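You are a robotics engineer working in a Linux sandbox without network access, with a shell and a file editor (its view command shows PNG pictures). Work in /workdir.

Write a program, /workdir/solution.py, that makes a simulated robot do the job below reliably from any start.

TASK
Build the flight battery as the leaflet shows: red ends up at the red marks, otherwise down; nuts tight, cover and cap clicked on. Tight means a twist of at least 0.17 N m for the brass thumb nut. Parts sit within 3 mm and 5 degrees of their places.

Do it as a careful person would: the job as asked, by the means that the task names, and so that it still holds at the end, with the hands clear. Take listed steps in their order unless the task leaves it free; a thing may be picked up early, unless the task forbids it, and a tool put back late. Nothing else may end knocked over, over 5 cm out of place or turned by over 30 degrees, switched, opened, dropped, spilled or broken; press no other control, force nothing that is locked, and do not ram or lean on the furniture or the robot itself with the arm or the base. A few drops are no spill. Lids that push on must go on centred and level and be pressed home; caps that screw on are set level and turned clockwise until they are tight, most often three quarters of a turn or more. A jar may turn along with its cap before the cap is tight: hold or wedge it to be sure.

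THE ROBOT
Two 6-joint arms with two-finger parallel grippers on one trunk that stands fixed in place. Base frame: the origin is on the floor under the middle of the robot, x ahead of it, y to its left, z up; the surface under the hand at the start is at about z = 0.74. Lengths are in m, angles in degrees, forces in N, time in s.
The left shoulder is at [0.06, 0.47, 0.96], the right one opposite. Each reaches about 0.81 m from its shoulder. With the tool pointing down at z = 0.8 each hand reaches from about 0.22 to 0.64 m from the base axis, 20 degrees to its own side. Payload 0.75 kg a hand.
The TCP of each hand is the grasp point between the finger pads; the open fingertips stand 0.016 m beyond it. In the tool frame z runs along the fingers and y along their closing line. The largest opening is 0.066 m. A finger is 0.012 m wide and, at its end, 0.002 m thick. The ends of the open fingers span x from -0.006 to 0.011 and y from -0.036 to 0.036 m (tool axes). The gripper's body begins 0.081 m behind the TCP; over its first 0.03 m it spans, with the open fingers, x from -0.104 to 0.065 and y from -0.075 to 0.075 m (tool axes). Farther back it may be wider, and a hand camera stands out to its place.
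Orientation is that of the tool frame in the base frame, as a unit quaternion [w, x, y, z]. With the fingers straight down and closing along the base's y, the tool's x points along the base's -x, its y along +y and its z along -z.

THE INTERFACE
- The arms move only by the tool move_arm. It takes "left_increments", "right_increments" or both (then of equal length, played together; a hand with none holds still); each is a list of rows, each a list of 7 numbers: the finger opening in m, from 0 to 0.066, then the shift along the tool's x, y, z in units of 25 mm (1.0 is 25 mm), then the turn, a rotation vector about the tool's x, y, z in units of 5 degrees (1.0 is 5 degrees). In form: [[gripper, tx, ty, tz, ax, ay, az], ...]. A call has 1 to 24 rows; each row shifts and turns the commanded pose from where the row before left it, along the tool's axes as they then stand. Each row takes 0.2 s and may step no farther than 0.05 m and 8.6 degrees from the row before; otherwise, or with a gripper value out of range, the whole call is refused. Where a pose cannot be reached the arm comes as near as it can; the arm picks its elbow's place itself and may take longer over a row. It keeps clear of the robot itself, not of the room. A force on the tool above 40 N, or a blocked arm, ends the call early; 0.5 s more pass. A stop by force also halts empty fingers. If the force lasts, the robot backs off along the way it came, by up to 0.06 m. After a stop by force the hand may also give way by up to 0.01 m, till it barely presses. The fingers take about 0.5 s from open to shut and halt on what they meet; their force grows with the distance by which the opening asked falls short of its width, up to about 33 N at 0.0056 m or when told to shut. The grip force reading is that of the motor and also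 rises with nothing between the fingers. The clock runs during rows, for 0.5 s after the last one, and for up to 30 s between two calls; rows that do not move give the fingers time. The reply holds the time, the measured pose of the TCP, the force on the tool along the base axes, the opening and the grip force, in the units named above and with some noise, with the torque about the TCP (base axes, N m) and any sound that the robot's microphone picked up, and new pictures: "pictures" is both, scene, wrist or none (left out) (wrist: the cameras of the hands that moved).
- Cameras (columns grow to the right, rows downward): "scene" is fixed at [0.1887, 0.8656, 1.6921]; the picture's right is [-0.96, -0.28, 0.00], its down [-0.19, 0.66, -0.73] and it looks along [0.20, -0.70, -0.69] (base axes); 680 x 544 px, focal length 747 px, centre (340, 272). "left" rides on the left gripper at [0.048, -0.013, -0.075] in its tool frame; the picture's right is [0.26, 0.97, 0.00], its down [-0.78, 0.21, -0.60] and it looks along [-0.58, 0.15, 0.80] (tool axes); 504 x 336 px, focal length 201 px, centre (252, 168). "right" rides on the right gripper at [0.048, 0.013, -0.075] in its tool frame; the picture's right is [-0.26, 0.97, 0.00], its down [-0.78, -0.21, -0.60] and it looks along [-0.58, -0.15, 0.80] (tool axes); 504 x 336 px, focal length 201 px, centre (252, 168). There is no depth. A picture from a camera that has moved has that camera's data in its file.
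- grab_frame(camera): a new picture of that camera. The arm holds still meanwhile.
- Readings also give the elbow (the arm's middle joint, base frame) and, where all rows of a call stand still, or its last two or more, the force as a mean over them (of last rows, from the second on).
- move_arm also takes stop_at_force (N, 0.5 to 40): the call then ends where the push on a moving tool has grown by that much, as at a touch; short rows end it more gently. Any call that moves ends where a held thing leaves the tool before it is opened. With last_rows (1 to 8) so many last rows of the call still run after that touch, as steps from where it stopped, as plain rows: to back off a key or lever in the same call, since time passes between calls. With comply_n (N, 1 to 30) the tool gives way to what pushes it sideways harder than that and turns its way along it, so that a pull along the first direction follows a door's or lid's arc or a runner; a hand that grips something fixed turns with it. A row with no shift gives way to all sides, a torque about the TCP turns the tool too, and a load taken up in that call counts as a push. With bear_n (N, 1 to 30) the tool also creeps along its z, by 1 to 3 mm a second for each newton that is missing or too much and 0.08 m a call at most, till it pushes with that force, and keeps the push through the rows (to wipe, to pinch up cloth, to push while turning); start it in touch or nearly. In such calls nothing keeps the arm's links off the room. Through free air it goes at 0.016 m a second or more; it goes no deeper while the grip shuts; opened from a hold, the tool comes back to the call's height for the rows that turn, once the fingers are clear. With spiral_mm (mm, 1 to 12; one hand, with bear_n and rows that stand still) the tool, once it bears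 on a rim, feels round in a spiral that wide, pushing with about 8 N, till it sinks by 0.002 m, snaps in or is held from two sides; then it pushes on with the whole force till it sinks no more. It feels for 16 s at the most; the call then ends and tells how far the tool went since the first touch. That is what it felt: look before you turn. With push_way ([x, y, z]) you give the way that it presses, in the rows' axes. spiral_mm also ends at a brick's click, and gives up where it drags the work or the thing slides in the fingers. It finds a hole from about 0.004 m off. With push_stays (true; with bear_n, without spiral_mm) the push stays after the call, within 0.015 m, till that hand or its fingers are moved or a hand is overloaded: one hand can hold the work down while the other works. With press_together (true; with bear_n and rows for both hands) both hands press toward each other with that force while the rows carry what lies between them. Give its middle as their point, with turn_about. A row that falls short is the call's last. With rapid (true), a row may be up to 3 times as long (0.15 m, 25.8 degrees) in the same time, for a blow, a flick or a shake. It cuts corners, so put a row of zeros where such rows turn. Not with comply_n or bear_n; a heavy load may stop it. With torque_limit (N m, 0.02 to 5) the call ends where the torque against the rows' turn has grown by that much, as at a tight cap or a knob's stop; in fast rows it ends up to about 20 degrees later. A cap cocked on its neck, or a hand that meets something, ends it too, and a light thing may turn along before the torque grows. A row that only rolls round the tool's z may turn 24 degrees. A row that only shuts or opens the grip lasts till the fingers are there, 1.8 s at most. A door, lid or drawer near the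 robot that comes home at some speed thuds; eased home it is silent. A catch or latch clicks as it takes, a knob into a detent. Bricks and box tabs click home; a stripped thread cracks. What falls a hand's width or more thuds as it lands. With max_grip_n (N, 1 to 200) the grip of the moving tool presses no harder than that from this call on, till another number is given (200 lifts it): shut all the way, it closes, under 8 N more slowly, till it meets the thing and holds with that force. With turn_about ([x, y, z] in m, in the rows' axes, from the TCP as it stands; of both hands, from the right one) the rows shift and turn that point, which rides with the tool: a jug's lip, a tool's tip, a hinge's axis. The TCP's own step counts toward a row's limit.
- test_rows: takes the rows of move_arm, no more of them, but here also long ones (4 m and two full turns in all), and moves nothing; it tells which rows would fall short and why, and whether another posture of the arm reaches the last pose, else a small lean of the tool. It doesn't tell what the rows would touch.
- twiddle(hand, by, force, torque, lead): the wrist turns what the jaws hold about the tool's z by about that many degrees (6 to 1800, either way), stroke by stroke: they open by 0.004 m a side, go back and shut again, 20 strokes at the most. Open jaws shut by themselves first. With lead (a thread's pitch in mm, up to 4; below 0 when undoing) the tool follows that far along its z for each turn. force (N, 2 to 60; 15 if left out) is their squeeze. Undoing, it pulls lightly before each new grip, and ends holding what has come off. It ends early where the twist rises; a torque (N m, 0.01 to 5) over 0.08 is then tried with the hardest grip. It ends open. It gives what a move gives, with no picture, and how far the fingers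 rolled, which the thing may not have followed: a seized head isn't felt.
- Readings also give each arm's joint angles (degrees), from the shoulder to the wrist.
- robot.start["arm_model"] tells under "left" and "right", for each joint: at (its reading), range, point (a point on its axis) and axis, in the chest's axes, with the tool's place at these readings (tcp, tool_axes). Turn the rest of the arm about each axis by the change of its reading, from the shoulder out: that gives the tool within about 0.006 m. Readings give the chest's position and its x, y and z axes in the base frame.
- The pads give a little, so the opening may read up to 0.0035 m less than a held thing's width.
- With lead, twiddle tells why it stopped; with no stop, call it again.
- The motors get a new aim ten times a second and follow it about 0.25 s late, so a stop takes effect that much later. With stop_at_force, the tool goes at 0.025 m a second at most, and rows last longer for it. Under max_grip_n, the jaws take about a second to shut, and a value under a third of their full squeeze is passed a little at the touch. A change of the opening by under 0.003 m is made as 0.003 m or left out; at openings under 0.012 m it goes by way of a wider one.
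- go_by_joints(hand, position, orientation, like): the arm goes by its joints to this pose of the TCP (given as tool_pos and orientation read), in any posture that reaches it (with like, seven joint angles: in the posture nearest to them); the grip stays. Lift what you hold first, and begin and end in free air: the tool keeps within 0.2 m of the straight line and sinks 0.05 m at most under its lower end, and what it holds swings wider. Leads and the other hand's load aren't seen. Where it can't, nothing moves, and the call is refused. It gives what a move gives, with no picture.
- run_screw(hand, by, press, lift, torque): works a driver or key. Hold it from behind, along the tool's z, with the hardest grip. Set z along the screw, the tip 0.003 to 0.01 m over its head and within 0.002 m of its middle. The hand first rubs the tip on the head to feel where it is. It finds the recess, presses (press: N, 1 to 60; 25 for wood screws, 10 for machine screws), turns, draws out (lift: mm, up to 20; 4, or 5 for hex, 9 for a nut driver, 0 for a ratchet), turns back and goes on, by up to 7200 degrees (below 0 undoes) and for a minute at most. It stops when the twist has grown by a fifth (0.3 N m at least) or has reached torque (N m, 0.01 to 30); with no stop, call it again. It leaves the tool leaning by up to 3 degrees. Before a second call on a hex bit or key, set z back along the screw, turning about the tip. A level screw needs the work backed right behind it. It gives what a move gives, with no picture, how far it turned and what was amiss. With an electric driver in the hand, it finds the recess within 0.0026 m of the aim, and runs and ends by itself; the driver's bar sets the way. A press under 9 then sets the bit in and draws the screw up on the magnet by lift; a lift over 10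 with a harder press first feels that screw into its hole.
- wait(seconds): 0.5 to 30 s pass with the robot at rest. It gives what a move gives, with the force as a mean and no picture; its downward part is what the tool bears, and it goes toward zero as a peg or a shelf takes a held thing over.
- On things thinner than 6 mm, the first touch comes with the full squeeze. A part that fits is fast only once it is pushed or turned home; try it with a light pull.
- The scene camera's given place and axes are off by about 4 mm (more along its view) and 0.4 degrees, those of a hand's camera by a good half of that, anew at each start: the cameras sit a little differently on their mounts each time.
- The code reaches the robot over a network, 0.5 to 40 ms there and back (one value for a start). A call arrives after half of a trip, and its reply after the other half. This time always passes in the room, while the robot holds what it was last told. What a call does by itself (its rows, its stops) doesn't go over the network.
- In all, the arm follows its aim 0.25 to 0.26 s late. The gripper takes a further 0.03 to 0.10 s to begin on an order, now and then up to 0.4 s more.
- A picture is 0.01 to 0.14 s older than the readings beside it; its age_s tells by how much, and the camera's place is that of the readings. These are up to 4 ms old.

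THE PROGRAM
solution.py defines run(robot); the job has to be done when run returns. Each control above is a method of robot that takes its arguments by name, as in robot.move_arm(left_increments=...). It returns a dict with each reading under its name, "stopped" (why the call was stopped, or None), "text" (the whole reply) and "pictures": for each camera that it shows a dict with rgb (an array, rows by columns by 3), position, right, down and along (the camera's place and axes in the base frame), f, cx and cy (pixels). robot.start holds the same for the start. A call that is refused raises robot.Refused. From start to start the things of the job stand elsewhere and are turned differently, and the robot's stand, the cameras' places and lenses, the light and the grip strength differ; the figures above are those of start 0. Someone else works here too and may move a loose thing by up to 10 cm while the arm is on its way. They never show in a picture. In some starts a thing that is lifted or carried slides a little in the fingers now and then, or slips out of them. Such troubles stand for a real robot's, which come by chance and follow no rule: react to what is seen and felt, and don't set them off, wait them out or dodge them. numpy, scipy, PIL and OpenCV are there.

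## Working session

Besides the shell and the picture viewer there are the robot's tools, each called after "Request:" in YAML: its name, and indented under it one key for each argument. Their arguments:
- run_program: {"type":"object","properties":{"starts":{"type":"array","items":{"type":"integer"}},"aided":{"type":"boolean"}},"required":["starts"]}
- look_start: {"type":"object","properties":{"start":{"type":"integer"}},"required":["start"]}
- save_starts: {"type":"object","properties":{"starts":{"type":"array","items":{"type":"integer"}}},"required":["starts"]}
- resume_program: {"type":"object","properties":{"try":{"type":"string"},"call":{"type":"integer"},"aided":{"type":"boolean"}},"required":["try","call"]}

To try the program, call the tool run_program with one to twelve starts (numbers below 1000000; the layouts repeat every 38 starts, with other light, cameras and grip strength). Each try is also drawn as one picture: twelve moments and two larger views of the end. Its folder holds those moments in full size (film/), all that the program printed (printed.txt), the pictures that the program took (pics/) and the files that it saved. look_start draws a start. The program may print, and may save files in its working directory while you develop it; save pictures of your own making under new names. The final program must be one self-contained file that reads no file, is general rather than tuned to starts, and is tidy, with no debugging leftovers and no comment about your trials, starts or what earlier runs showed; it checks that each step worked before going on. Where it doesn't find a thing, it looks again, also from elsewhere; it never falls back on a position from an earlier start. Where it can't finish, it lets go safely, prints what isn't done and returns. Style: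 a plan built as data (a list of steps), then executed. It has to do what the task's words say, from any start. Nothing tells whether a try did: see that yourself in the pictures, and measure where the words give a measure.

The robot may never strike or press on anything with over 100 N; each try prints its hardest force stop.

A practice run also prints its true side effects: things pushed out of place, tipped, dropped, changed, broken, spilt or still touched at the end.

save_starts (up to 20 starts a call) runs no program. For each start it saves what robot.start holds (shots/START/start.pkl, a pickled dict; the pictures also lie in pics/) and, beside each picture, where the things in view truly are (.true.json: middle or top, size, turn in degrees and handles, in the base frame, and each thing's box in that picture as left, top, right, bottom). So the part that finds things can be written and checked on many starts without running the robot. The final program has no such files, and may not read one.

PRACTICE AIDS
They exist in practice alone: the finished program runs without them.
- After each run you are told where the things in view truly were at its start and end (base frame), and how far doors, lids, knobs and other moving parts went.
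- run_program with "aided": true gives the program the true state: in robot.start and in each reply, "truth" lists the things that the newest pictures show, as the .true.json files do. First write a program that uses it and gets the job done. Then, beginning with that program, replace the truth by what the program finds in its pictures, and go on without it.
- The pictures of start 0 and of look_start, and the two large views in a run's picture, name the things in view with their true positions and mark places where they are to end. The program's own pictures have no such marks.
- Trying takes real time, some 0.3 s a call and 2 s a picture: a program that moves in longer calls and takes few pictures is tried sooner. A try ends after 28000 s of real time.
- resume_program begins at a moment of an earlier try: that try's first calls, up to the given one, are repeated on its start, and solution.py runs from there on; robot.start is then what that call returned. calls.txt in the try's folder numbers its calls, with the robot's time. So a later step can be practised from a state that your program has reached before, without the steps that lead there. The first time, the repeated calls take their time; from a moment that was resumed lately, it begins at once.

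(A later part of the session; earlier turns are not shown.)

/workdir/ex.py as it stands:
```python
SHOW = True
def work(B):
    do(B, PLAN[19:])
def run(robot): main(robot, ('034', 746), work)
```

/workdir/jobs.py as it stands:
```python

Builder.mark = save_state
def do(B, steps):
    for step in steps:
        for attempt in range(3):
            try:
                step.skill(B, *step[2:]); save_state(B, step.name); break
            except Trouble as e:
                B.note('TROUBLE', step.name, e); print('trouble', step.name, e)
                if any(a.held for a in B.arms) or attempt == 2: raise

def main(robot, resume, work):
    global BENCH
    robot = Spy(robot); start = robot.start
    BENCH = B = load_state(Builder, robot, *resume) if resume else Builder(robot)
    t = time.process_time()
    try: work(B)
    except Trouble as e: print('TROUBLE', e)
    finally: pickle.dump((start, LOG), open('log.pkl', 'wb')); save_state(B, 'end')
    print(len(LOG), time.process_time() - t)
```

View /workdir/runs/037_start2/film.png

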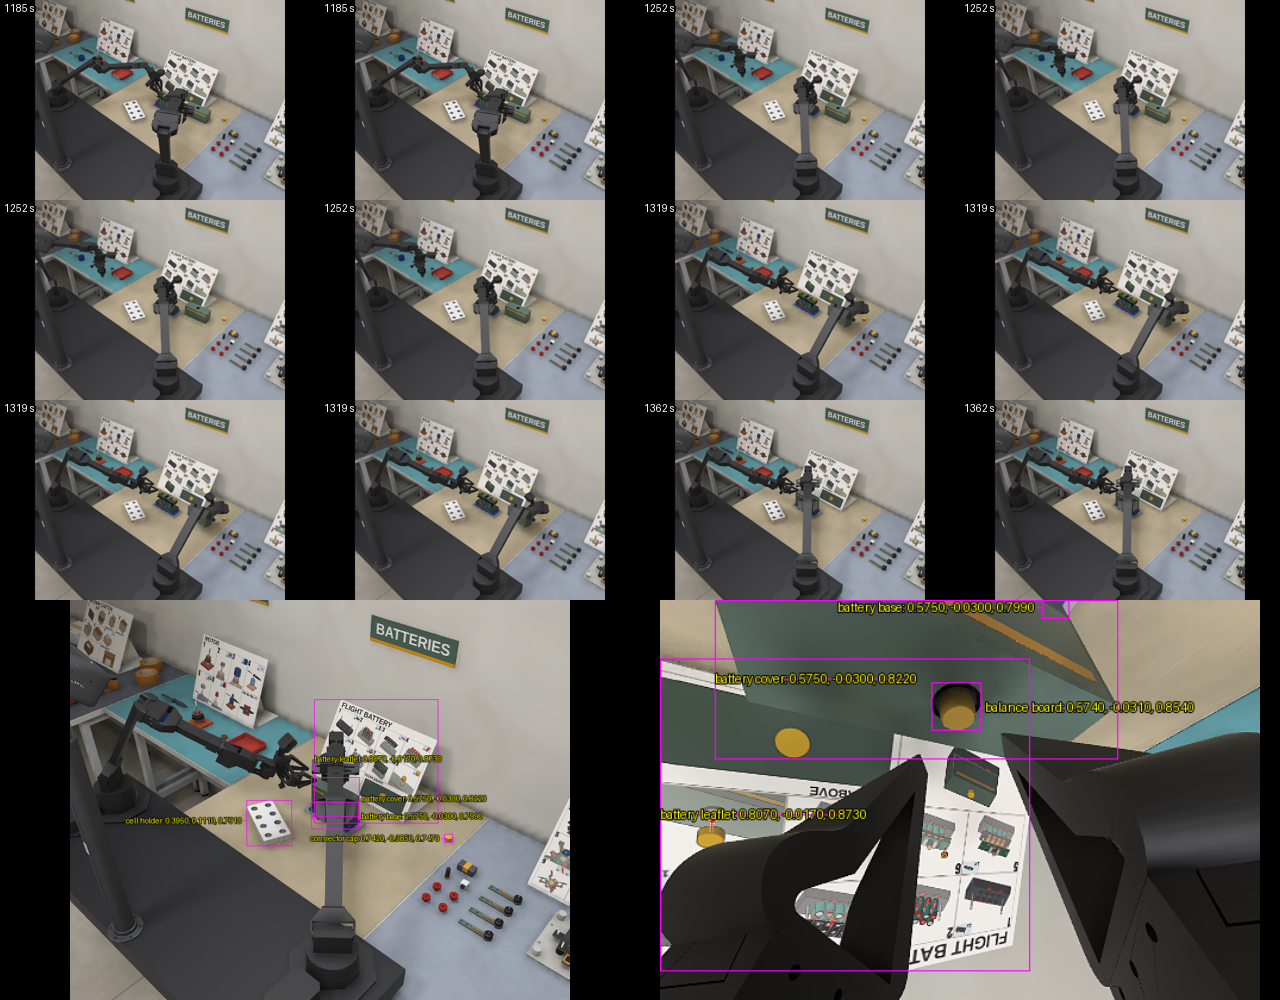

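```bash
cd /workdir && ls && wc -l src/*.py jobs.py dev_head.py ex.py build.sh && cat src/a_geo.py src/b_parts.py
```

```text
__pycache__
build.sh
dev_head.py
ex.py
jobs.py
lib
pics
runs
shots
solution.py
src
src_034
start0
t.py
t1.py
t10.py
t11.py
t12.py
t2.py
t3.py
t4.py
t5.py
t6.py
t7.py
t8.py
t9.py
tools_m.py
v
  227 src/a_geo.py
   88 src/b_parts.py
  242 src/c_view.py
  120 src/d_arm.py
  170 src/e_world.py
  193 src/f_motion.py
  152 src/g_look.py
  251 src/h_hand.py
  204 src/i_jobs.py
   20 jobs.py
   59 dev_head.py
    4 ex.py
    2 build.sh
 1732 total
import collections
import contextlib
import copy
import functools
import itertools

import cv2
import numpy as np
from scipy.spatial import ConvexHull
from scipy.spatial.transform import Rotation

rad, deg, norm = np.radians, np.degrees, np.linalg.norm
X, Y, Z = np.eye(3)
TABLE = 740.0


# ---------------------------------------------------------------- poses (mm)

def turn(vector):
    return Rotation.from_rotvec(vector).as_matrix()


def turn_of(matrix):
    return Rotation.from_matrix(matrix).as_rotvec()


def about(axis, angle):
    """Rotation about coordinate axis 0, 1 or 2 by an angle in radians."""
    c, s = np.cos(angle), np.sin(angle)
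    i, j = (axis + 1) % 3, (axis + 2) % 3
    R = np.eye(3)
    R[i, i], R[i, j], R[j, i], R[j, j] = c, -s, s, c
    return R


def pose(position=(0, 0, 0), rotation=np.eye(3)):
    T = np.eye(4)
    T[:3, :3], T[:3, 3] = rotation, position
    return T


def flat(x, y, z=0.0, yaw=0.0):
    return pose((x, y, z), about(2, rad(yaw)))


def inverse(T):
    return pose(-T[:3, :3].T @ T[:3, 3], T[:3, :3].T)


def apply(T, points):
    return np.asarray(points) @ T[:3, :3].T + T[:3, 3]


def nudged(T, twist):
    """T shifted by twist[:3] and turned about its own origin by twist[3:]."""
    return pose(T[:3, 3] + twist[:3], turn(twist[3:]) @ T[:3, :3])


def twist_between(A, B):
    return np.r_[B[:3, 3] - A[:3, 3], turn_of(B[:3, :3] @ A[:3, :3].T)]


def twist_at(point, axes=np.eye(3)):
    """Matrix that turns a twist about a point, given in these axes, into one about the origin."""
    return np.block([[axes, np.cross(np.eye(3), point) @ axes], [np.zeros((3, 3)), axes]])


def spread(shift, angle):
    """Standard deviations of a twist, from millimetres and degrees."""
    return np.r_[np.ones(3) * shift, rad(np.ones(3) * angle)]


def shifted(T, vector):
    return pose(T[:3, 3] + vector, T[:3, :3])


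def yaw_of(T):
    return deg(np.arctan2(T[1, 0] - T[0, 1], T[0, 0] + T[1, 1]))


def tilt_of(T):
    return deg(np.arccos(np.clip(T[2, 2], -1, 1)))


def unit(v):
    return v / np.maximum(norm(v, axis=-1, keepdims=True), 1e-9)


def wrapped(angle, period=360.0):
    return (angle + period / 2) % period - period / 2


# -------------------------------------------------------------------- solids

def line_samples(a, b, step=1.0):
    n = max(1, int(norm(b - a) / step))
    t = (np.arange(n) + 0.5)[:, None] / n
    return np.c_[a + t * (b - a), np.tile(unit(b - a), (n, 1))]


def ring_samples(x, y, z, r, step=1.0):
    a = np.linspace(0, 2 * np.pi, max(12, int(2 * np.pi * r / step)), endpoint=False)
    c, s, o = np.cos(a), np.sin(a), np.zeros_like(a)
    return np.c_[x + r * c, y + r * s, o + z, -s, c, o]


def thinned(points, step=3.0):
    return points[np.unique(np.floor(points / step), axis=0, return_index=True)[1]]


def through_tubes(eye, rays, tubes):
    """Where each ray enters and leaves each upright tube (x, y, r)."""
    off = eye[:2] - tubes[:, :2]
    a = np.maximum((rays[:, :2] ** 2).sum(1), 1e-12)[:, None]
    b = rays[:, :2] @ off.T
    disc = b * b - a * ((off ** 2).sum(1) - tubes[:, 2] ** 2)
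    root = np.sqrt(np.maximum(disc, 0))
    return np.where(disc > 0, (-b - root) / a, np.inf), np.where(disc > 0, (-b + root) / a, -np.inf)


class Solid:
    """A convex block or an upright rod, with upright holes through it."""

    def __init__(self, colour, planes, edges, span, tube=None, holes=(), traced=True, corners=None):
        self.colour, self.planes, self.span, self.traced = colour, np.array(planes, float), span, traced
        self.tube = None if tube is None else np.array([tube], float)
        self.holes = np.array(holes, float).reshape(-1, 3)
        rims = [ring_samples(x, y, z, r) for x, y, r in self.holes for z in span]
        self.edges = np.vstack(edges + rims)
        self.corners = thinned(self.edges[:, :3] if corners is None else corners)

    def outline(self, eye):
        """Points and tangents of all edges, with a rod's two limbs as seen from the eye."""
        if self.tube is None:
            return self.edges
        x, y, r = self.tube[0]
        far = np.hypot(eye[0] - x, eye[1] - y)
        if far <= r:
            return self.edges
        angles = np.arctan2(eye[1] - y, eye[0] - x) + np.array([1, -1]) * np.arccos(r / far)
        limbs = [line_samples(*(np.array([x + r * np.cos(a), y + r * np.sin(a), z]) for z in self.span))
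                 for a in angles]
        return np.vstack([self.edges] + limbs)

    def hit(self, eye, rays):
        """Distance along each ray to the solid, and whether it ends on the wall of a hole."""
        slope = rays @ self.planes[:, :3].T
        t = -(self.planes[:, :3] @ eye + self.planes[:, 3]) / np.where(slope == 0, 1e-12, slope)
        near = np.where(slope < 0, t, -np.inf).max(1)
        far = np.where(slope >= 0, t, np.inf).min(1)
        if self.tube is not None:
            t0, t1 = through_tubes(eye, rays, self.tube)
            near, far = np.maximum(near, t0[:, 0]), np.minimum(far, t1[:, 0])
        wall = np.zeros(len(rays), bool)
        if len(self.holes):
            t0, t1 = through_tubes(eye, rays, self.holes)
            inside = (t0 <= near[:, None]) & (near[:, None] < t1)
            wall = inside.any(1)
            near = np.where(wall, np.where(inside, t1, -np.inf).max(1), near)
        return np.where((near < far) & (near > 0), near, np.inf), wall

    def distance(self, points):
        """How far points lie outside the solid's faces (holes left out), negative inside."""
        d = points @ self.planes[:, :3].T + self.planes[:, 3]
        if self.tube is not None:
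            d = np.c_[d, norm(points[:, :2] - self.tube[0, :2], axis=1) - self.tube[0, 2]]
        return d.max(1)


def block(colour, half_x, half_y, z0, z1, x=0.0, y=0.0, **more):
    lo, hi = np.array([x - half_x, y - half_y, z0]), np.array([x + half_x, y + half_y, z1])
    planes = np.vstack([np.c_[np.eye(3), -hi], np.c_[-np.eye(3), lo]])
    corners = [np.where(k, hi, lo) for k in itertools.product((0, 1), repeat=3)]
    edges = [line_samples(a, b) for a, b in itertools.combinations(corners, 2) if (a != b).sum() == 1]
    return Solid(colour, planes, edges, (z0, z1), **more)


def rod(colour, r, z0, z1, x=0.0, y=0.0, bore=0.0, **more):
    edges = [ring_samples(x, y, z, r) for z in (z0, z1)]
    return Solid(colour, [(0, 0, 1, -z1), (0, 0, -1, z0)], edges, (z0, z1), (x, y, r),
                 [(x, y, bore)] if bore else (), **more)


def hull(colour, corners, lines=()):
    corners = np.array(corners, float)
    shell = ConvexHull(corners)
    pairs = lines or {tuple(sorted(p)) for s in shell.simplices for p in itertools.combinations(s, 2)}
    edges = [line_samples(corners[a], corners[b], 1.0 if lines else 6.0) for a, b in pairs]
    return Solid(colour, np.unique(shell.equations.round(6), axis=0), edges,
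                 (corners[:, 2].min(), corners[:, 2].max()), traced=bool(lines),
                 corners=np.vstack([line_samples(a, b, 4.0)[:, :3] for a, b in itertools.combinations(corners, 2)]
                                   + [corners]))


class Shape:
    def __init__(self, *solids):
        self.solids = solids
        self.points = np.vstack([s.corners for s in solids])
        self.boxes = np.array([(s.corners.min(0), s.corners.max(0)) for s in solids])
        self.middle = (self.points.min(0) + self.points.max(0)) / 2
        self.radius = norm(self.points - self.middle, axis=1).max() + 1

    def distance(self, points, enough):
        points = points[((points > self.boxes[:, 0].min(0) - enough) & (points < self.boxes[:, 1].max(0) + enough)).all(1)]
        if not len(points):
            return enough
        near = ((self.boxes[:, 0] < points.max(0) + enough) & (self.boxes[:, 1] > points.min(0) - enough)).all(1)
        return min([enough] + [self.solids[k].distance(points).min() for k in np.flatnonzero(near)])


class Body:
    def __init__(self, kind, shape, T):
        self.kind, self.shape, self.T = kind, shape, T


def clearance(body, others, enough=15.0):
    """Room between a body and the others, as far as it is less than enough."""
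    middle = apply(body.T, body.shape.middle)
    for other in others:
        if norm(apply(other.T, other.shape.middle) - middle) < body.shape.radius + other.shape.radius + enough:
            for a, b in ((body, other), (other, body)):
                enough = b.shape.distance(apply(inverse(b.T) @ a.T, a.shape.points), max(enough, 0)) if enough > 0 else enough
    return enough


def lowest(body):
    return (body.shape.points @ body.T[2, :3]).min() + body.T[2, 3]


# --------------------------------------------------------------------- parts
# Each part has its origin under its middle, x ahead and y to the left as it lies in the pack.

BEIGE = np.array([160.0, 145, 110])
SLATE, STEEL, BLUE, RED = (70, 70, 72), (150, 150, 148), (30, 65, 130), (200, 55, 40)
TEAL, BLACK, GREEN, OLIVE = (55, 140, 110), (42, 41, 39), (30, 90, 45), (85, 105, 82)
ORANGE, COPPER, BRASS, YELLOW = (200, 85, 30), (150, 80, 35), (140, 100, 25), (195, 155, 25)
WHITE = (200, 195, 180)

COLUMNS = (-37.5, -12.5, 12.5, 37.5)
HOLES = [(x, y) for y in COLUMNS for x in (12.5, -12.5)]
MARKED = [(-12.5, 37.5), (-12.5, -12.5), (12.5, 12.5), (12.5, -37.5)]
STUDS = (-63.0, 63.0)
SLOTS = [(x, y) for y in (-75, -25, 25, 75) for x in (-25, 25)]
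NEST_FLOOR, BLOCK_TOP, BOARD_TOP, STUD_TOP = 7.8, 34.0, 91.7, 105.0


def rack_shape(slots):
    return Shape(block(WHITE, 47, 97, 0, 18, traced=False), block(WHITE, 47, 97, 18, 22),
                 *[rod(TEAL, 10.25, 6, 75.5, x, y) for x, y in slots])


SHAPES = {
    "base": Shape(
        block(SLATE, 29, 81, 0, BLOCK_TOP, holes=[(x, y, 11.05) for x, y in HOLES]),
        block(BLACK, 25, 50, 7, 7.8, traced=False),
        *[rod(COPPER, 7.5, 7, 8, x, y, traced=False) for x, y in HOLES],
        *[block(RED, 2.8, 8, 26.5, BLOCK_TOP + 0.25, np.sign(x) * 26.5, y) for x, y in MARKED],
        *[rod((110, 100, 85), 2.87, 30, 89, 0, y) for y in STUDS],
        *[rod((170, 170, 165), 2.9, 89, STUD_TOP, 0, y, traced=False) for y in STUDS],
        block(BLUE, 35.6, 87.65, -1.45, 7.6), block(STEEL, 44, 104, -NEST_FLOOR, -1.45, traced=False)),
    "rack": rack_shape([]),
    "cell": Shape(rod(TEAL, 10.25, 0.3, 69.7)),
    "cell, red up": Shape(rod(TEAL, 10.25, 0.3, 57.8), rod(RED, 10.3, 57.8, 69), rod(STEEL, 4.5, 60, 70)),
    "cell, red down": Shape(rod(TEAL, 10.25, 12.2, 69.7), rod(RED, 10.3, 1, 12.2),
                            rod(STEEL, 9, 60, 70, traced=False)),
    "frame": Shape(
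        block(BLACK, 24.45, 74, 0, 2.9, holes=[(x, y, 5) for x, y in HOLES] + [(0, y, 3.4) for y in STUDS]),
        *[rod(BLACK, 8, 1, 17, 0, y, bore=3.4) for y in STUDS],
        *[block(BLACK, 24.45, 3.25, 1, 7.5, 0, y) for y in (-50, -25, 0, 25, 50)],
        *[block(BLACK, 1.35, 50, 1, 7.5, x, 0) for x in (-23.1, 23.1)]),
    "link": Shape(block(COPPER, 20.5, 8, 0, 2.9), block(ORANGE, 10.9, 5.9, 1, 13)),
    "board": Shape(
        block(GREEN, 22, 74, 0, 1.5, holes=[(0, y, 3.4) for y in STUDS]),
        *[block((55, 70, 55), 15.7, 5.8, 1, 11, 0, y, traced=False) for y in (-19, 19)],
        *[block(STEEL, 15.7, 5.8, 11, 11.1, 0, y) for y in (-19, 19)],
        *[block((58, 58, 58), 2.9, 4.4, 1, 2.8, x, y) for x in (-12, 0, 12) for y in (-37.6, 37.6)],
        rod(BLACK, 9, 1, 25.5), rod((165, 125, 40), 7.5, 20, 33)),
    "nut": Shape(rod(BRASS, 12.5, 3.5, 14, bore=3.3), rod(BRASS, 8, 0, 4, bore=3.3, traced=False)),
    "cover": Shape(block(OLIVE, 29, 81, 0, 79, holes=[(0, 0, 11.5)]),
                   block((230, 165, 35), 0.2, 70.1, 58, 66.5, -29.1)),
    "cap": Shape(rod(YELLOW, 12.25, 0, 14)),
    "leaflet": Shape(hull(WHITE, [(x, y, z) for y in (-255, 255)
                                  for x, z in ((122, -6), (272, 262), (330, 262), (330, -6))])),
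}

GLEAMING = ("nut", "cap")
WEIGHTS = {"cell": 0.7, "cover": 1.0}

# What a part is found by: its hue (degrees), saturation and brightness (the table has 160), the height
# of that colour over the table, its area (mm2), the gaps that it may have, and the yaws to try.
Look = collections.namedtuple("Look", "hue saturation brightness height area gap yaws")
LOOKS = {
    "base": Look((195, 245), (0.3, 1), (25, 255), 10, (300, 9000), 30, (0,)),
    "rack": Look((130, 190), (0.25, 1), (40, 255), 42, (2000, 22000), 50, range(-90, 90, 9)),
    "cover": Look((62, 165), (0.08, 0.42), (30, 190), 45, (5000, 40000), 10, range(-42, 43, 7)),
    "board": Look((95, 165), (0.35, 1), (25, 170), 2, (1500, 8000), 16, range(-88, 90, 8)),
    "frame": Look((0, 360), (0, 0.4), (5, 82), 6, (2500, 11000), 4, range(-88, 90, 8)),
    "link": Look((5, 31), (0.55, 1), (60, 255), 6, (200, 1400), 4, range(-90, 90, 12)),
    "nut": Look((33, 58), (0.55, 1), (50, 255), 8, (200, 1400), 4, (0,)),
    "cap": Look((33, 58), (0.55, 1), (50, 255), 8, (200, 1400), 4, (0,)),
}


@functools.lru_cache(maxsize=32)
def hand_shape(opening):
    """The gripper in tool axes."""
    blade = np.array([(10, 0.1, 16.1), (-1.9, 0, 16.3), (7.9, 2.1, 16), (-1.5, 2.1, 16),
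                      (20.9, 5.2, -40), (-21.8, 5.55, -40), (19.45, 26.5, -40), (-18, 26, -40)])
    root = np.array([(x, y, z) for y in (5.5, 27)
                     for x, z in ((20.9, -38), (29, -46), (29, -55), (21, -81), (-21, -81), (-25, -52), (-21, -38))])
    fingers = [hull(BLACK, (corners + (0, opening / 2, 0)) * (1, side, 1), lines)
               for side in (1, -1) for corners, lines in ((blade, [(0, 1), (1, 5), (2, 6)]), (root, ()))]
    bulk = [block(BLACK, 32, 75, -112, -81, traced=False), block(BLACK, 32, 40, -200, -112, traced=False),
            block(BLACK, 36, 26, -165, -90, -68, traced=False), block(BLACK, 16, 30, -112, -77, 49, traced=False)]
    return Shape(*fingers, *bulk)
```

```bash
cd /workdir && cat src/c_view.py src/d_arm.py
```

```text
# ------------------------------------------------------------------ pictures

RANDOM = np.random.default_rng(0)
EDGE_NOISE = 0.9


def cast(bodies, eye, rays):
    """Depth, expected colour and index of the body that each ray meets first (-1: none)."""
    depth = np.full(len(rays), np.inf)
    colour = np.tile(BEIGE, (len(rays), 1))
    owner = np.full(len(rays), -1)
    for k, body in enumerate(bodies):
        to = apply(body.T, body.shape.middle) - eye
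        rows = np.flatnonzero(to @ to - np.maximum(rays @ to, 0) ** 2 < body.shape.radius ** 2)
        if not len(rows):
            continue
        start, ways = apply(inverse(body.T), eye), rays[rows] @ body.T[:3, :3]
        for solid in body.shape.solids:
            t, wall = solid.hit(start, ways)
            first = np.flatnonzero(t < depth[rows])
            top = start[2] + t[first] * ways[first, 2] > solid.span[1] - 1e-3
            shade = np.where(wall[first], 0.35, np.where(top, 1.0, 0.7))
            depth[rows[first]], owner[rows[first]] = t[first], k
            colour[rows[first]] = shade[:, None] * solid.colour
    return depth, colour, owner


class Edges:
    """Points on model edges that a picture should show, with the colour step across each."""

    def __init__(self, **columns):
        self.__dict__.update(columns)

    def __len__(self):
        return len(self.point)

    def __getitem__(self, rows):
        return Edges(**{name: column[rows] for name, column in self.__dict__.items()})


class View:
    """A picture, with the pose T of its camera (x right, y down, z ahead)."""

    def __init__(self, picture):
        self.rgb = np.array(picture["rgb"], np.float32)
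        self.f, self.centre = picture["f"], np.array([picture["cx"], picture["cy"]]) - 0.5
        axes = Rotation.from_matrix(np.c_[picture["right"], picture["down"], picture["along"]])
        self.T = pose(1000 * np.array(picture["position"]), axes.as_matrix())
        self.size = np.array(self.rgb.shape[1::-1])
        self.slopes = {}

    @property
    def eye(self):
        return self.T[:3, 3]

    def project(self, points):
        local = (points - self.eye) @ self.T[:3, :3]
        return np.where(local[..., 2:] > 5, local[..., :2] / np.maximum(local[..., 2:], 5), 99) * self.f + self.centre

    def rays(self, pixels):
        return unit(np.c_[(pixels - self.centre) / self.f, np.ones(len(pixels))] @ self.T[:3, :3].T)

    def inside(self, pixels, margin=3):
        return ((pixels >= margin) & (pixels <= self.size - 1 - margin)).all(-1)

    def on_level(self, pixels, z):
        rays = self.rays(pixels)
        return self.eye + rays * ((z - self.eye[2]) / np.minimum(rays[:, 2:], -0.02))

    def sample(self, pixels, image=None, mode=cv2.INTER_LINEAR):
        where = np.ascontiguousarray(pixels, np.float32).reshape(len(pixels), -1, 2)
        found = cv2.remap(self.rgb if image is None else image, where, None, mode, borderMode=cv2.BORDER_REPLICATE)
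        return found.reshape(pixels.shape[:-1] + (-1,))

    def silhouette(self, bodies):
        """Mask of the pixels that these bodies cover."""
        mask = np.zeros(self.rgb.shape[:2], np.uint8)
        for body in bodies:
            for solid in body.shape.solids:
                points = apply(body.T, solid.corners)
                pixels = self.project(points[(points - self.eye) @ self.T[:3, 2] > 6])
                if len(pixels) > 2:
                    cv2.fillConvexPoly(mask, cv2.convexHull(np.clip(pixels, -3000, 3000).astype(np.int32)), 1)
        return mask

    def balance(self, bodies, gain):
        """Scales the colours so that the bare table is beige; the old gain serves if little of it shows."""
        grid = np.array([(x, y, TABLE) for x in range(300, 700, 12) for y in range(-380, 340, 12)], float)
        pixels = self.project(grid)
        pixels = pixels[self.inside(pixels)].astype(int)
        pixels = pixels[self.silhouette(bodies)[pixels[:, 1], pixels[:, 0]] == 0]
        colours = self.rgb[pixels[:, 1], pixels[:, 0]]
        if len(colours) > 40:
            gain = BEIGE / np.median(colours[colours.sum(1) > 0.7 * np.percentile(colours.sum(1), 80)], axis=0)
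        self.rgb *= gain
        return gain

    def flow(self, points):
        """How the pixels of points move with a twist about the origin of the base frame."""
        R = self.T[:3, :3]
        local = (points - self.eye) @ R
        g = self.f / local[:, 2, None, None] * (R.T[:2] - (local[:, :2] / local[:, 2:])[:, :, None] * R[:, 2])
        return np.concatenate([g, np.cross(points[:, None], g)], axis=2)

    def trace(self, body, others, spacing=2.0):
        """The edges of a body that are neither hidden nor crowded by other edges."""
        bodies = [body] + others
        eye = apply(inverse(body.T), self.eye)
        rows = np.vstack([s.outline(eye) for s in body.shape.solids if s.traced])
        point = apply(body.T, rows[:, :3])
        pixel = self.project(point)
        run = self.project(point + rows[:, 3:] @ body.T[:3, :3].T) - pixel
        length = norm(run, axis=1) * self.inside(pixel)
        edges = Edges(point=point, pixel=pixel, normal=unit(run)[:, ::-1] * (1, -1))
        edges = edges[np.diff(np.floor(np.cumsum(length) / spacing), prepend=0) > 0]
        way = edges.point - self.eye
        edges = edges[cast(bodies, self.eye, unit(way))[0] > norm(way, axis=1) - 0.7]
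        sides = np.array([-0.4, 0.4, -1.8, 1.8])[:, None, None] * edges.normal + edges.pixel
        _, colour, owner = cast(bodies, self.eye, self.rays(sides.reshape(-1, 2)))
        colour, owner = colour.reshape(4, len(edges), 3), owner.reshape(4, len(edges))
        edges.step = colour[3] - colour[2]
        edges.outward = (owner[2] == 0) * 1.0 - (owner[3] == 0)
        clean = (norm(colour[:2] - colour[2:], axis=2) < 0.5 * norm(edges.step, axis=1)).all(0)
        if body.kind in GLEAMING:
            edges.step -= np.outer(edges.step @ unit(BEIGE), unit(BEIGE))
        rough = np.array([False] + [b.kind == "hand" for b in others] + [False])
        return edges[clean & ~rough[owner].any(0) & (owner == 0).any(0) & (norm(edges.step, axis=1) > 12)]

    def response(self, edges, pixels, blur):
        """How well the picture shows each edge at the given pixels (edges by trials by 2), 0 to 1."""
        if blur not in self.slopes:
            soft = cv2.GaussianBlur(self.rgb, (0, 0), blur)
            self.slopes[blur] = [cv2.Sobel(soft, -1, *d, ksize=1, scale=0.5) for d in ((1, 0), (0, 1))]
        gx, gy = (np.einsum("nmc,nc->nm", self.sample(pixels, s), unit(edges.step)) for s in self.slopes[blur])
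        nx, ny = edges.normal.T[:, :, None]
        across = gx * nx + gy * ny - 0.7 * np.abs(gy * nx - gx * ny)
        expected = norm(edges.step, axis=1)[:, None] / (2.5 * np.hypot(blur, 1.0))
        return np.tanh(np.maximum(across, 0) / (0.6 * expected))

    def measure(self, edges, reach):
        """Offset of each edge in the picture along its normal (pixels), and the trust in it."""
        offsets = np.arange(-reach - 2, reach + 2.01, 0.5)
        along = edges.normal[:, ::-1] * (1, -1)
        spots = edges.pixel[:, None] + offsets[:, None] * edges.normal[:, None]
        profile = sum(self.sample(spots + k * along[:, None], mode=cv2.INTER_CUBIC) for k in (-0.7, 0, 0.7)) / 3
        slope, linear = (np.einsum("nkc,nc->nk", p[:, 2:] - p[:, :-2], unit(edges.step))
                         for p in (profile, np.maximum(profile, 0) ** 1.8))
        offsets = offsets[1:-1]
        peaks = (slope[:, 1:-1] >= slope[:, :-2]) & (slope[:, 1:-1] > slope[:, 2:])
        favour = np.exp(-0.5 * (offsets[1:-1] / reach) ** 2) * (np.abs(offsets[1:-1]) <= reach)
        best = (slope[:, 1:-1] * peaks * favour).argmax(1) + 1
        rows = np.arange(len(edges))
        height = slope[rows, best] * peaks[rows, best - 1]
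        linear = linear * (np.abs(offsets - offsets[best, None]) <= 2)
        lobe = np.maximum(linear - 0.4 * linear.max(1, keepdims=True), 0)
        offset = lobe @ offsets / np.maximum(lobe.sum(1), 1e-6)
        trust = np.clip(height / (0.08 * norm(edges.step, axis=1) + 3) - 0.5, 0, 1)
        return offset, trust * (np.abs(offsets[best]) <= reach)

    def search(self, body, others, S):
        """Tries poses of a body, spread by the covariance S. Gives the best score and that pose."""
        edges = self.trace(body, others, 3.0)
        if len(edges) < 10:
            return 0.0, body.T
        edges = edges[::1 + len(edges) // 150]
        root = np.linalg.cholesky(S)
        flow = self.flow(edges.point) @ twist_at(body.T[:3, 3]) @ root
        _, swing, ways = np.linalg.svd(np.einsum("nk,nkj->nj", edges.normal, flow) / len(edges) ** 0.5, False)
        best, limit = np.zeros((1, 6)), np.inf
        for blur in (5.0, 3.0, 1.7, 1.0):
            if blur > 1 and (swing[0] < blur / 1.5 or 4 * blur > np.ptp(edges.pixel, axis=0).max()):
                continue
            count = 1500 if limit > swing[0] > 2 * blur else 400
            jumps = RANDOM.normal(size=(count, 6)) * np.minimum(1.2, limit / np.maximum(swing, 1e-9)) @ ways
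            trials = np.vstack([best, best[np.arange(count) % len(best)] + jumps])
            pixels = edges.pixel[:, None] + (flow @ trials.T).transpose(0, 2, 1)
            score = self.response(edges, pixels, blur).mean(0) - 0.004 * (trials ** 2).sum(1)
            best, limit = trials[np.argsort(-score)[:5]], blur / 3
        return score.max(), nudged(body.T, root @ best[0])

    def refine(self, body, others, expected, S):
        """Moves a body onto its edges, held by a prior. Gives the share of them found and the new covariance."""
        prior = np.diag(np.r_[np.zeros(6), 0.2 ** -2])
        prior[:6, :6] = np.linalg.inv(S)
        for reach in (3.0, 2.0, 1.5):
            edges = self.trace(body, others)
            if len(edges) < 14:
                return None, S
            offset, trust = self.measure(edges, reach)
            flow = self.flow(edges.point) @ twist_at(body.T[:3, 3])
            J = np.c_[np.einsum("nk,nkj->nj", edges.normal, flow), edges.outward]
            pull, change = prior @ np.r_[twist_between(expected, body.T), 0], np.zeros(7)
            for width in (1.0, 0.5, 0.33, 0.33):
                weight = trust / (1 + ((offset - J @ change) / (width * reach)) ** 2) / EDGE_NOISE ** 2
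                H = J.T @ (weight[:, None] * J) + prior
                change = np.linalg.solve(H, J.T @ (weight * offset) - pull)
            body.T = nudged(body.T, change[:6])
        self.fitted = edges, offset - J @ change, trust
        return np.mean((trust > 0.3) & (np.abs(offset - J @ change) < 0.8)), np.linalg.inv(H)[:6, :6]

    def bare(self, body, others):
        """Share of a body that lies in the picture and is not hidden by the others."""
        points = apply(body.T, body.shape.points[::1 + len(body.shape.points) // 150])
        way = points - self.eye
        return np.mean(self.inside(self.project(points)) & (cast(others, self.eye, unit(way))[0] > norm(way, axis=1) - 3))

    def surface(self, body, others):
        """Seen and expected colours on a grid over what shows of a body, and those points in its axes."""
        pixels = self.project(apply(body.T, body.shape.points))
        low, high = np.clip([pixels.min(0), pixels.max(0)], 1, self.size - 2)
        pixels = np.stack(np.meshgrid(*np.linspace(low, high, 30).T), -1).reshape(-1, 2)
        rays = self.rays(pixels)
        depth, colour, owner = cast([body] + others, self.eye, rays)
        own = owner == 0
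        return self.sample(pixels)[own], colour[own], apply(inverse(body.T), self.eye + rays[own] * depth[own, None])

    def likeness(self, body, others):
        """Share of what shows of a body that has about its colour."""
        seen, expected, _ = self.surface(body, others)
        ratio = (norm(seen, axis=1) + 20) / (norm(expected, axis=1) + 20)
        alike = (norm(unit(seen + 15) - unit(expected + 15), axis=1) < 0.14) & (0.5 < ratio) & (ratio < 1.7 + 0.5 * (body.kind in GLEAMING))
        return alike.sum() / max(len(alike), 1)

    def blobs(self, look, others, bounds):
        """Middles of the patches of a part's colour, as they lie at its height within the bounds."""
        (x0, x1), (y0, y1) = bounds
        grid = np.stack(np.meshgrid(np.arange(x0, x1, 2.0), np.arange(y0, y1, 2.0), [TABLE + look.height]), -1)[:, :, 0]
        pixels = self.project(grid)
        hue, vivid, bright = self.sample(pixels, cv2.cvtColor(cv2.GaussianBlur(self.rgb, (0, 0), 0.7), cv2.COLOR_RGB2HSV),
                                         cv2.INTER_NEAREST).transpose(2, 0, 1)
        covered = cv2.dilate(self.silhouette(others), np.ones((5, 5), np.uint8))
        mask = (self.inside(pixels) & (unit(grid - self.eye)[..., 2] < -0.42)
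                & (self.sample(pixels, covered, cv2.INTER_NEAREST)[..., 0] == 0))
        for value, (low, high) in ((hue, look.hue), (vivid, look.saturation), (bright, look.brightness)):
            mask &= (low <= value) & (value <= high)
        mask = cv2.morphologyEx(mask.astype(np.uint8), cv2.MORPH_OPEN, np.ones((2, 2), np.uint8))
        count, labels = cv2.connectedComponents(cv2.dilate(mask, np.ones((1 + look.gap // 2,) * 2, np.uint8)))
        patches = sorted((grid[(labels == k) & (mask > 0)] for k in range(1, count)), key=len, reverse=True)
        return [np.mean(cv2.boxPoints(cv2.minAreaRect(p[:, :2].astype(np.float32))), axis=0)
                for p in patches if look.area[0] <= 4 * len(p) <= look.area[1]]


# ---------------------------------------------------------------------- arms

UPPER_ARM, FOREARM, HAND = np.array([59.5, 0, 300]), 300.0, 199.8
LOWEST, HIGHEST = rad([-170, -100, 19, -170, 8, -170]), rad([170, 68, 165, 170, 120, 170])
STIFFNESS = np.array([43, 265, 227, 10, 37, 10.4])
DOWN, PAD = np.diag([-1.0, 1, -1]), np.array([4.0, 0, 12])


def leaning(azimuth, lean, roll=0.0):
    """Tool axes: fingers down, leaning out toward the azimuth, rolled about their own axis (degrees)."""
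    return about(2, rad(azimuth)) @ about(1, -rad(lean)) @ DOWN @ about(2, rad(roll))


class Linkage:
    """The joints of one arm: waist, shoulder, elbow, forearm roll, wrist pitch, wrist roll."""

    def __init__(self, shoulder):
        self.shoulder = np.array(shoulder, float)

    def chain(self, q):
        """Tool pose, joint axes and a point on each axis."""
        waist = about(2, q[0])
        fore = waist @ about(1, q[1] + q[2])
        rolled = fore @ about(2, q[3])
        tool = rolled @ about(1, q[4]) @ about(2, q[5])
        elbow = self.shoulder + waist @ about(1, q[1]) @ UPPER_ARM
        wrist = elbow + FOREARM * fore[:, 2]
        axes = np.array([Z, waist[:, 1], waist[:, 1], fore[:, 2], rolled[:, 1], tool[:, 2]])
        return pose(wrist + HAND * tool[:, 2], tool), axes, np.array([self.shoulder] * 2 + [elbow] + [wrist] * 3)

    def solve(self, T):
        """Joint angles for a tool pose; beyond its reach the arm is stretched toward it."""
        x, y, z = T[:3, 3] - HAND * T[:3, 2] - self.shoulder
        upper, offset = norm(UPPER_ARM), np.arctan2(UPPER_ARM[0], UPPER_ARM[2])
        bend = np.arccos(np.clip((x * x + y * y + z * z - upper ** 2 - FOREARM ** 2) / (2 * upper * FOREARM), -1, 1))
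        waist = np.arctan2(y, x)
        lift = np.arctan2(np.hypot(x, y), z) - np.arctan2(FOREARM * np.sin(bend), upper + FOREARM * np.cos(bend))
        M = (about(2, waist) @ about(1, lift + bend)).T @ T[:3, :3]
        return np.array([waist, lift - offset, bend + offset, np.arctan2(M[1, 2], M[0, 2]),
                         np.arccos(np.clip(M[2, 2], -1, 1)), np.arctan2(M[2, 1], -M[2, 0])])

    @staticmethod
    def spare(q):
        """Degrees left to the nearest joint limit."""
        return deg(min((q - LOWEST).min(), (HIGHEST - q).min()))


class Arm(Linkage):
    """An arm: its readings, its command, and the estimate of where its tool and camera truly are.

    Its errors are six joint offsets, a twist of the camera on its mount, and a small twist of the tool.
    """
    kind = "hand"
    DOUBT = np.r_[rad([1, 1.5, 2, 2, 3, 3]), spread(2.5, 0.3), spread(0.5, 0.15)]

    def __init__(self, side, start):
        self.side, self.sign = side, 1 if side == "left" else -1
        super().__init__((60, 470 * self.sign, 960))
        self.error, self.held, self.post, self.gain = np.zeros(18), None, None, np.ones(3)
        self.read(start)
        self.mount = inverse(self.chain(self.q)[0]) @ View(start["pictures"][side]).T
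        self.aim, self.stale, self.asked = self.neutral(self.q)[0], np.inf, 66.0

    def read(self, reply):
        w, x, y, z = reply[self.side + "_orientation"]
        self.q = self.solve(pose(1000 * np.array(reply[self.side + "_tool_pos"]), Rotation.from_quat([x, y, z, w]).as_matrix()))
        self.opening = 1000 * reply[self.side + "_grip_width"]
        self.force = np.array(reply[self.side + "_force"])
        self.shape = hand_shape(round(2 * max(self.opening, 0)) / 2)
        self.correct(0.0)

    def neutral(self, q):
        """The command that holds the joints at q against their sag, and the play that friction leaves each."""
        T, axes, _ = self.chain(q)
        out, levers = norm((apply(T, (0, 0, -HAND)) - self.shoulder)[:2]), axes[3:5] @ np.cross(Z, T[:3, 2])
        load = 0.0 if self.held is None else WEIGHTS.get(self.held.kind.split(",")[0], 0.0)
        sag = rad([0, 0.0027 * out + 0.2 * load, 0.55 + 0.2 * load, *(0.28 + 0.3 * load) * levers, 0])
        return q - sag, rad([0.28, 0.0016 * out, 0.3, 0.12, 0.15, 0.4])

    @property
    def strain(self):
        """How far the command lies under the one that would hold the tool still."""
        return (self.chain(self.neutral(self.q)[0])[0] - self.chain(self.aim)[0])[2, 3]

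    def correct(self, change):
        self.error = self.error + change
        self.T = self.tool_at(self.q)

    def tool_at(self, q):
        return nudged(self.chain(q + self.error[:6])[0], self.error[12:])

    def joints_for(self, T):
        """The readings at which the tool truly stands at T."""
        return self.solve(nudged(T, -self.error[12:])) - self.error[:6]

    def jacobian(self, point):
        """The twist about a point that each joint makes."""
        _, axes, pivots = self.chain(self.q + self.error[:6])
        return np.c_[np.cross(axes, point - pivots), axes].T

    @property
    def lens(self):
        return nudged(self.mount, self.error[6:12])

    @property
    def camera(self):
        return self.T @ self.lens

    def motion(self, size):
        """How the tool's pose depends on the unknowns, as a twist about the origin."""
        M = np.zeros((6, size))
        M[:, self.rows] = np.c_[self.jacobian(np.zeros(3)), np.zeros((6, 6)), twist_at(self.T[:3, 3])]
        return M

    def camera_motion(self, size):
        M = self.motion(size)
        M[:, self.rows][:, 6:12] = twist_at(self.camera[:3, 3], self.T[:3, :3])
        return M
```

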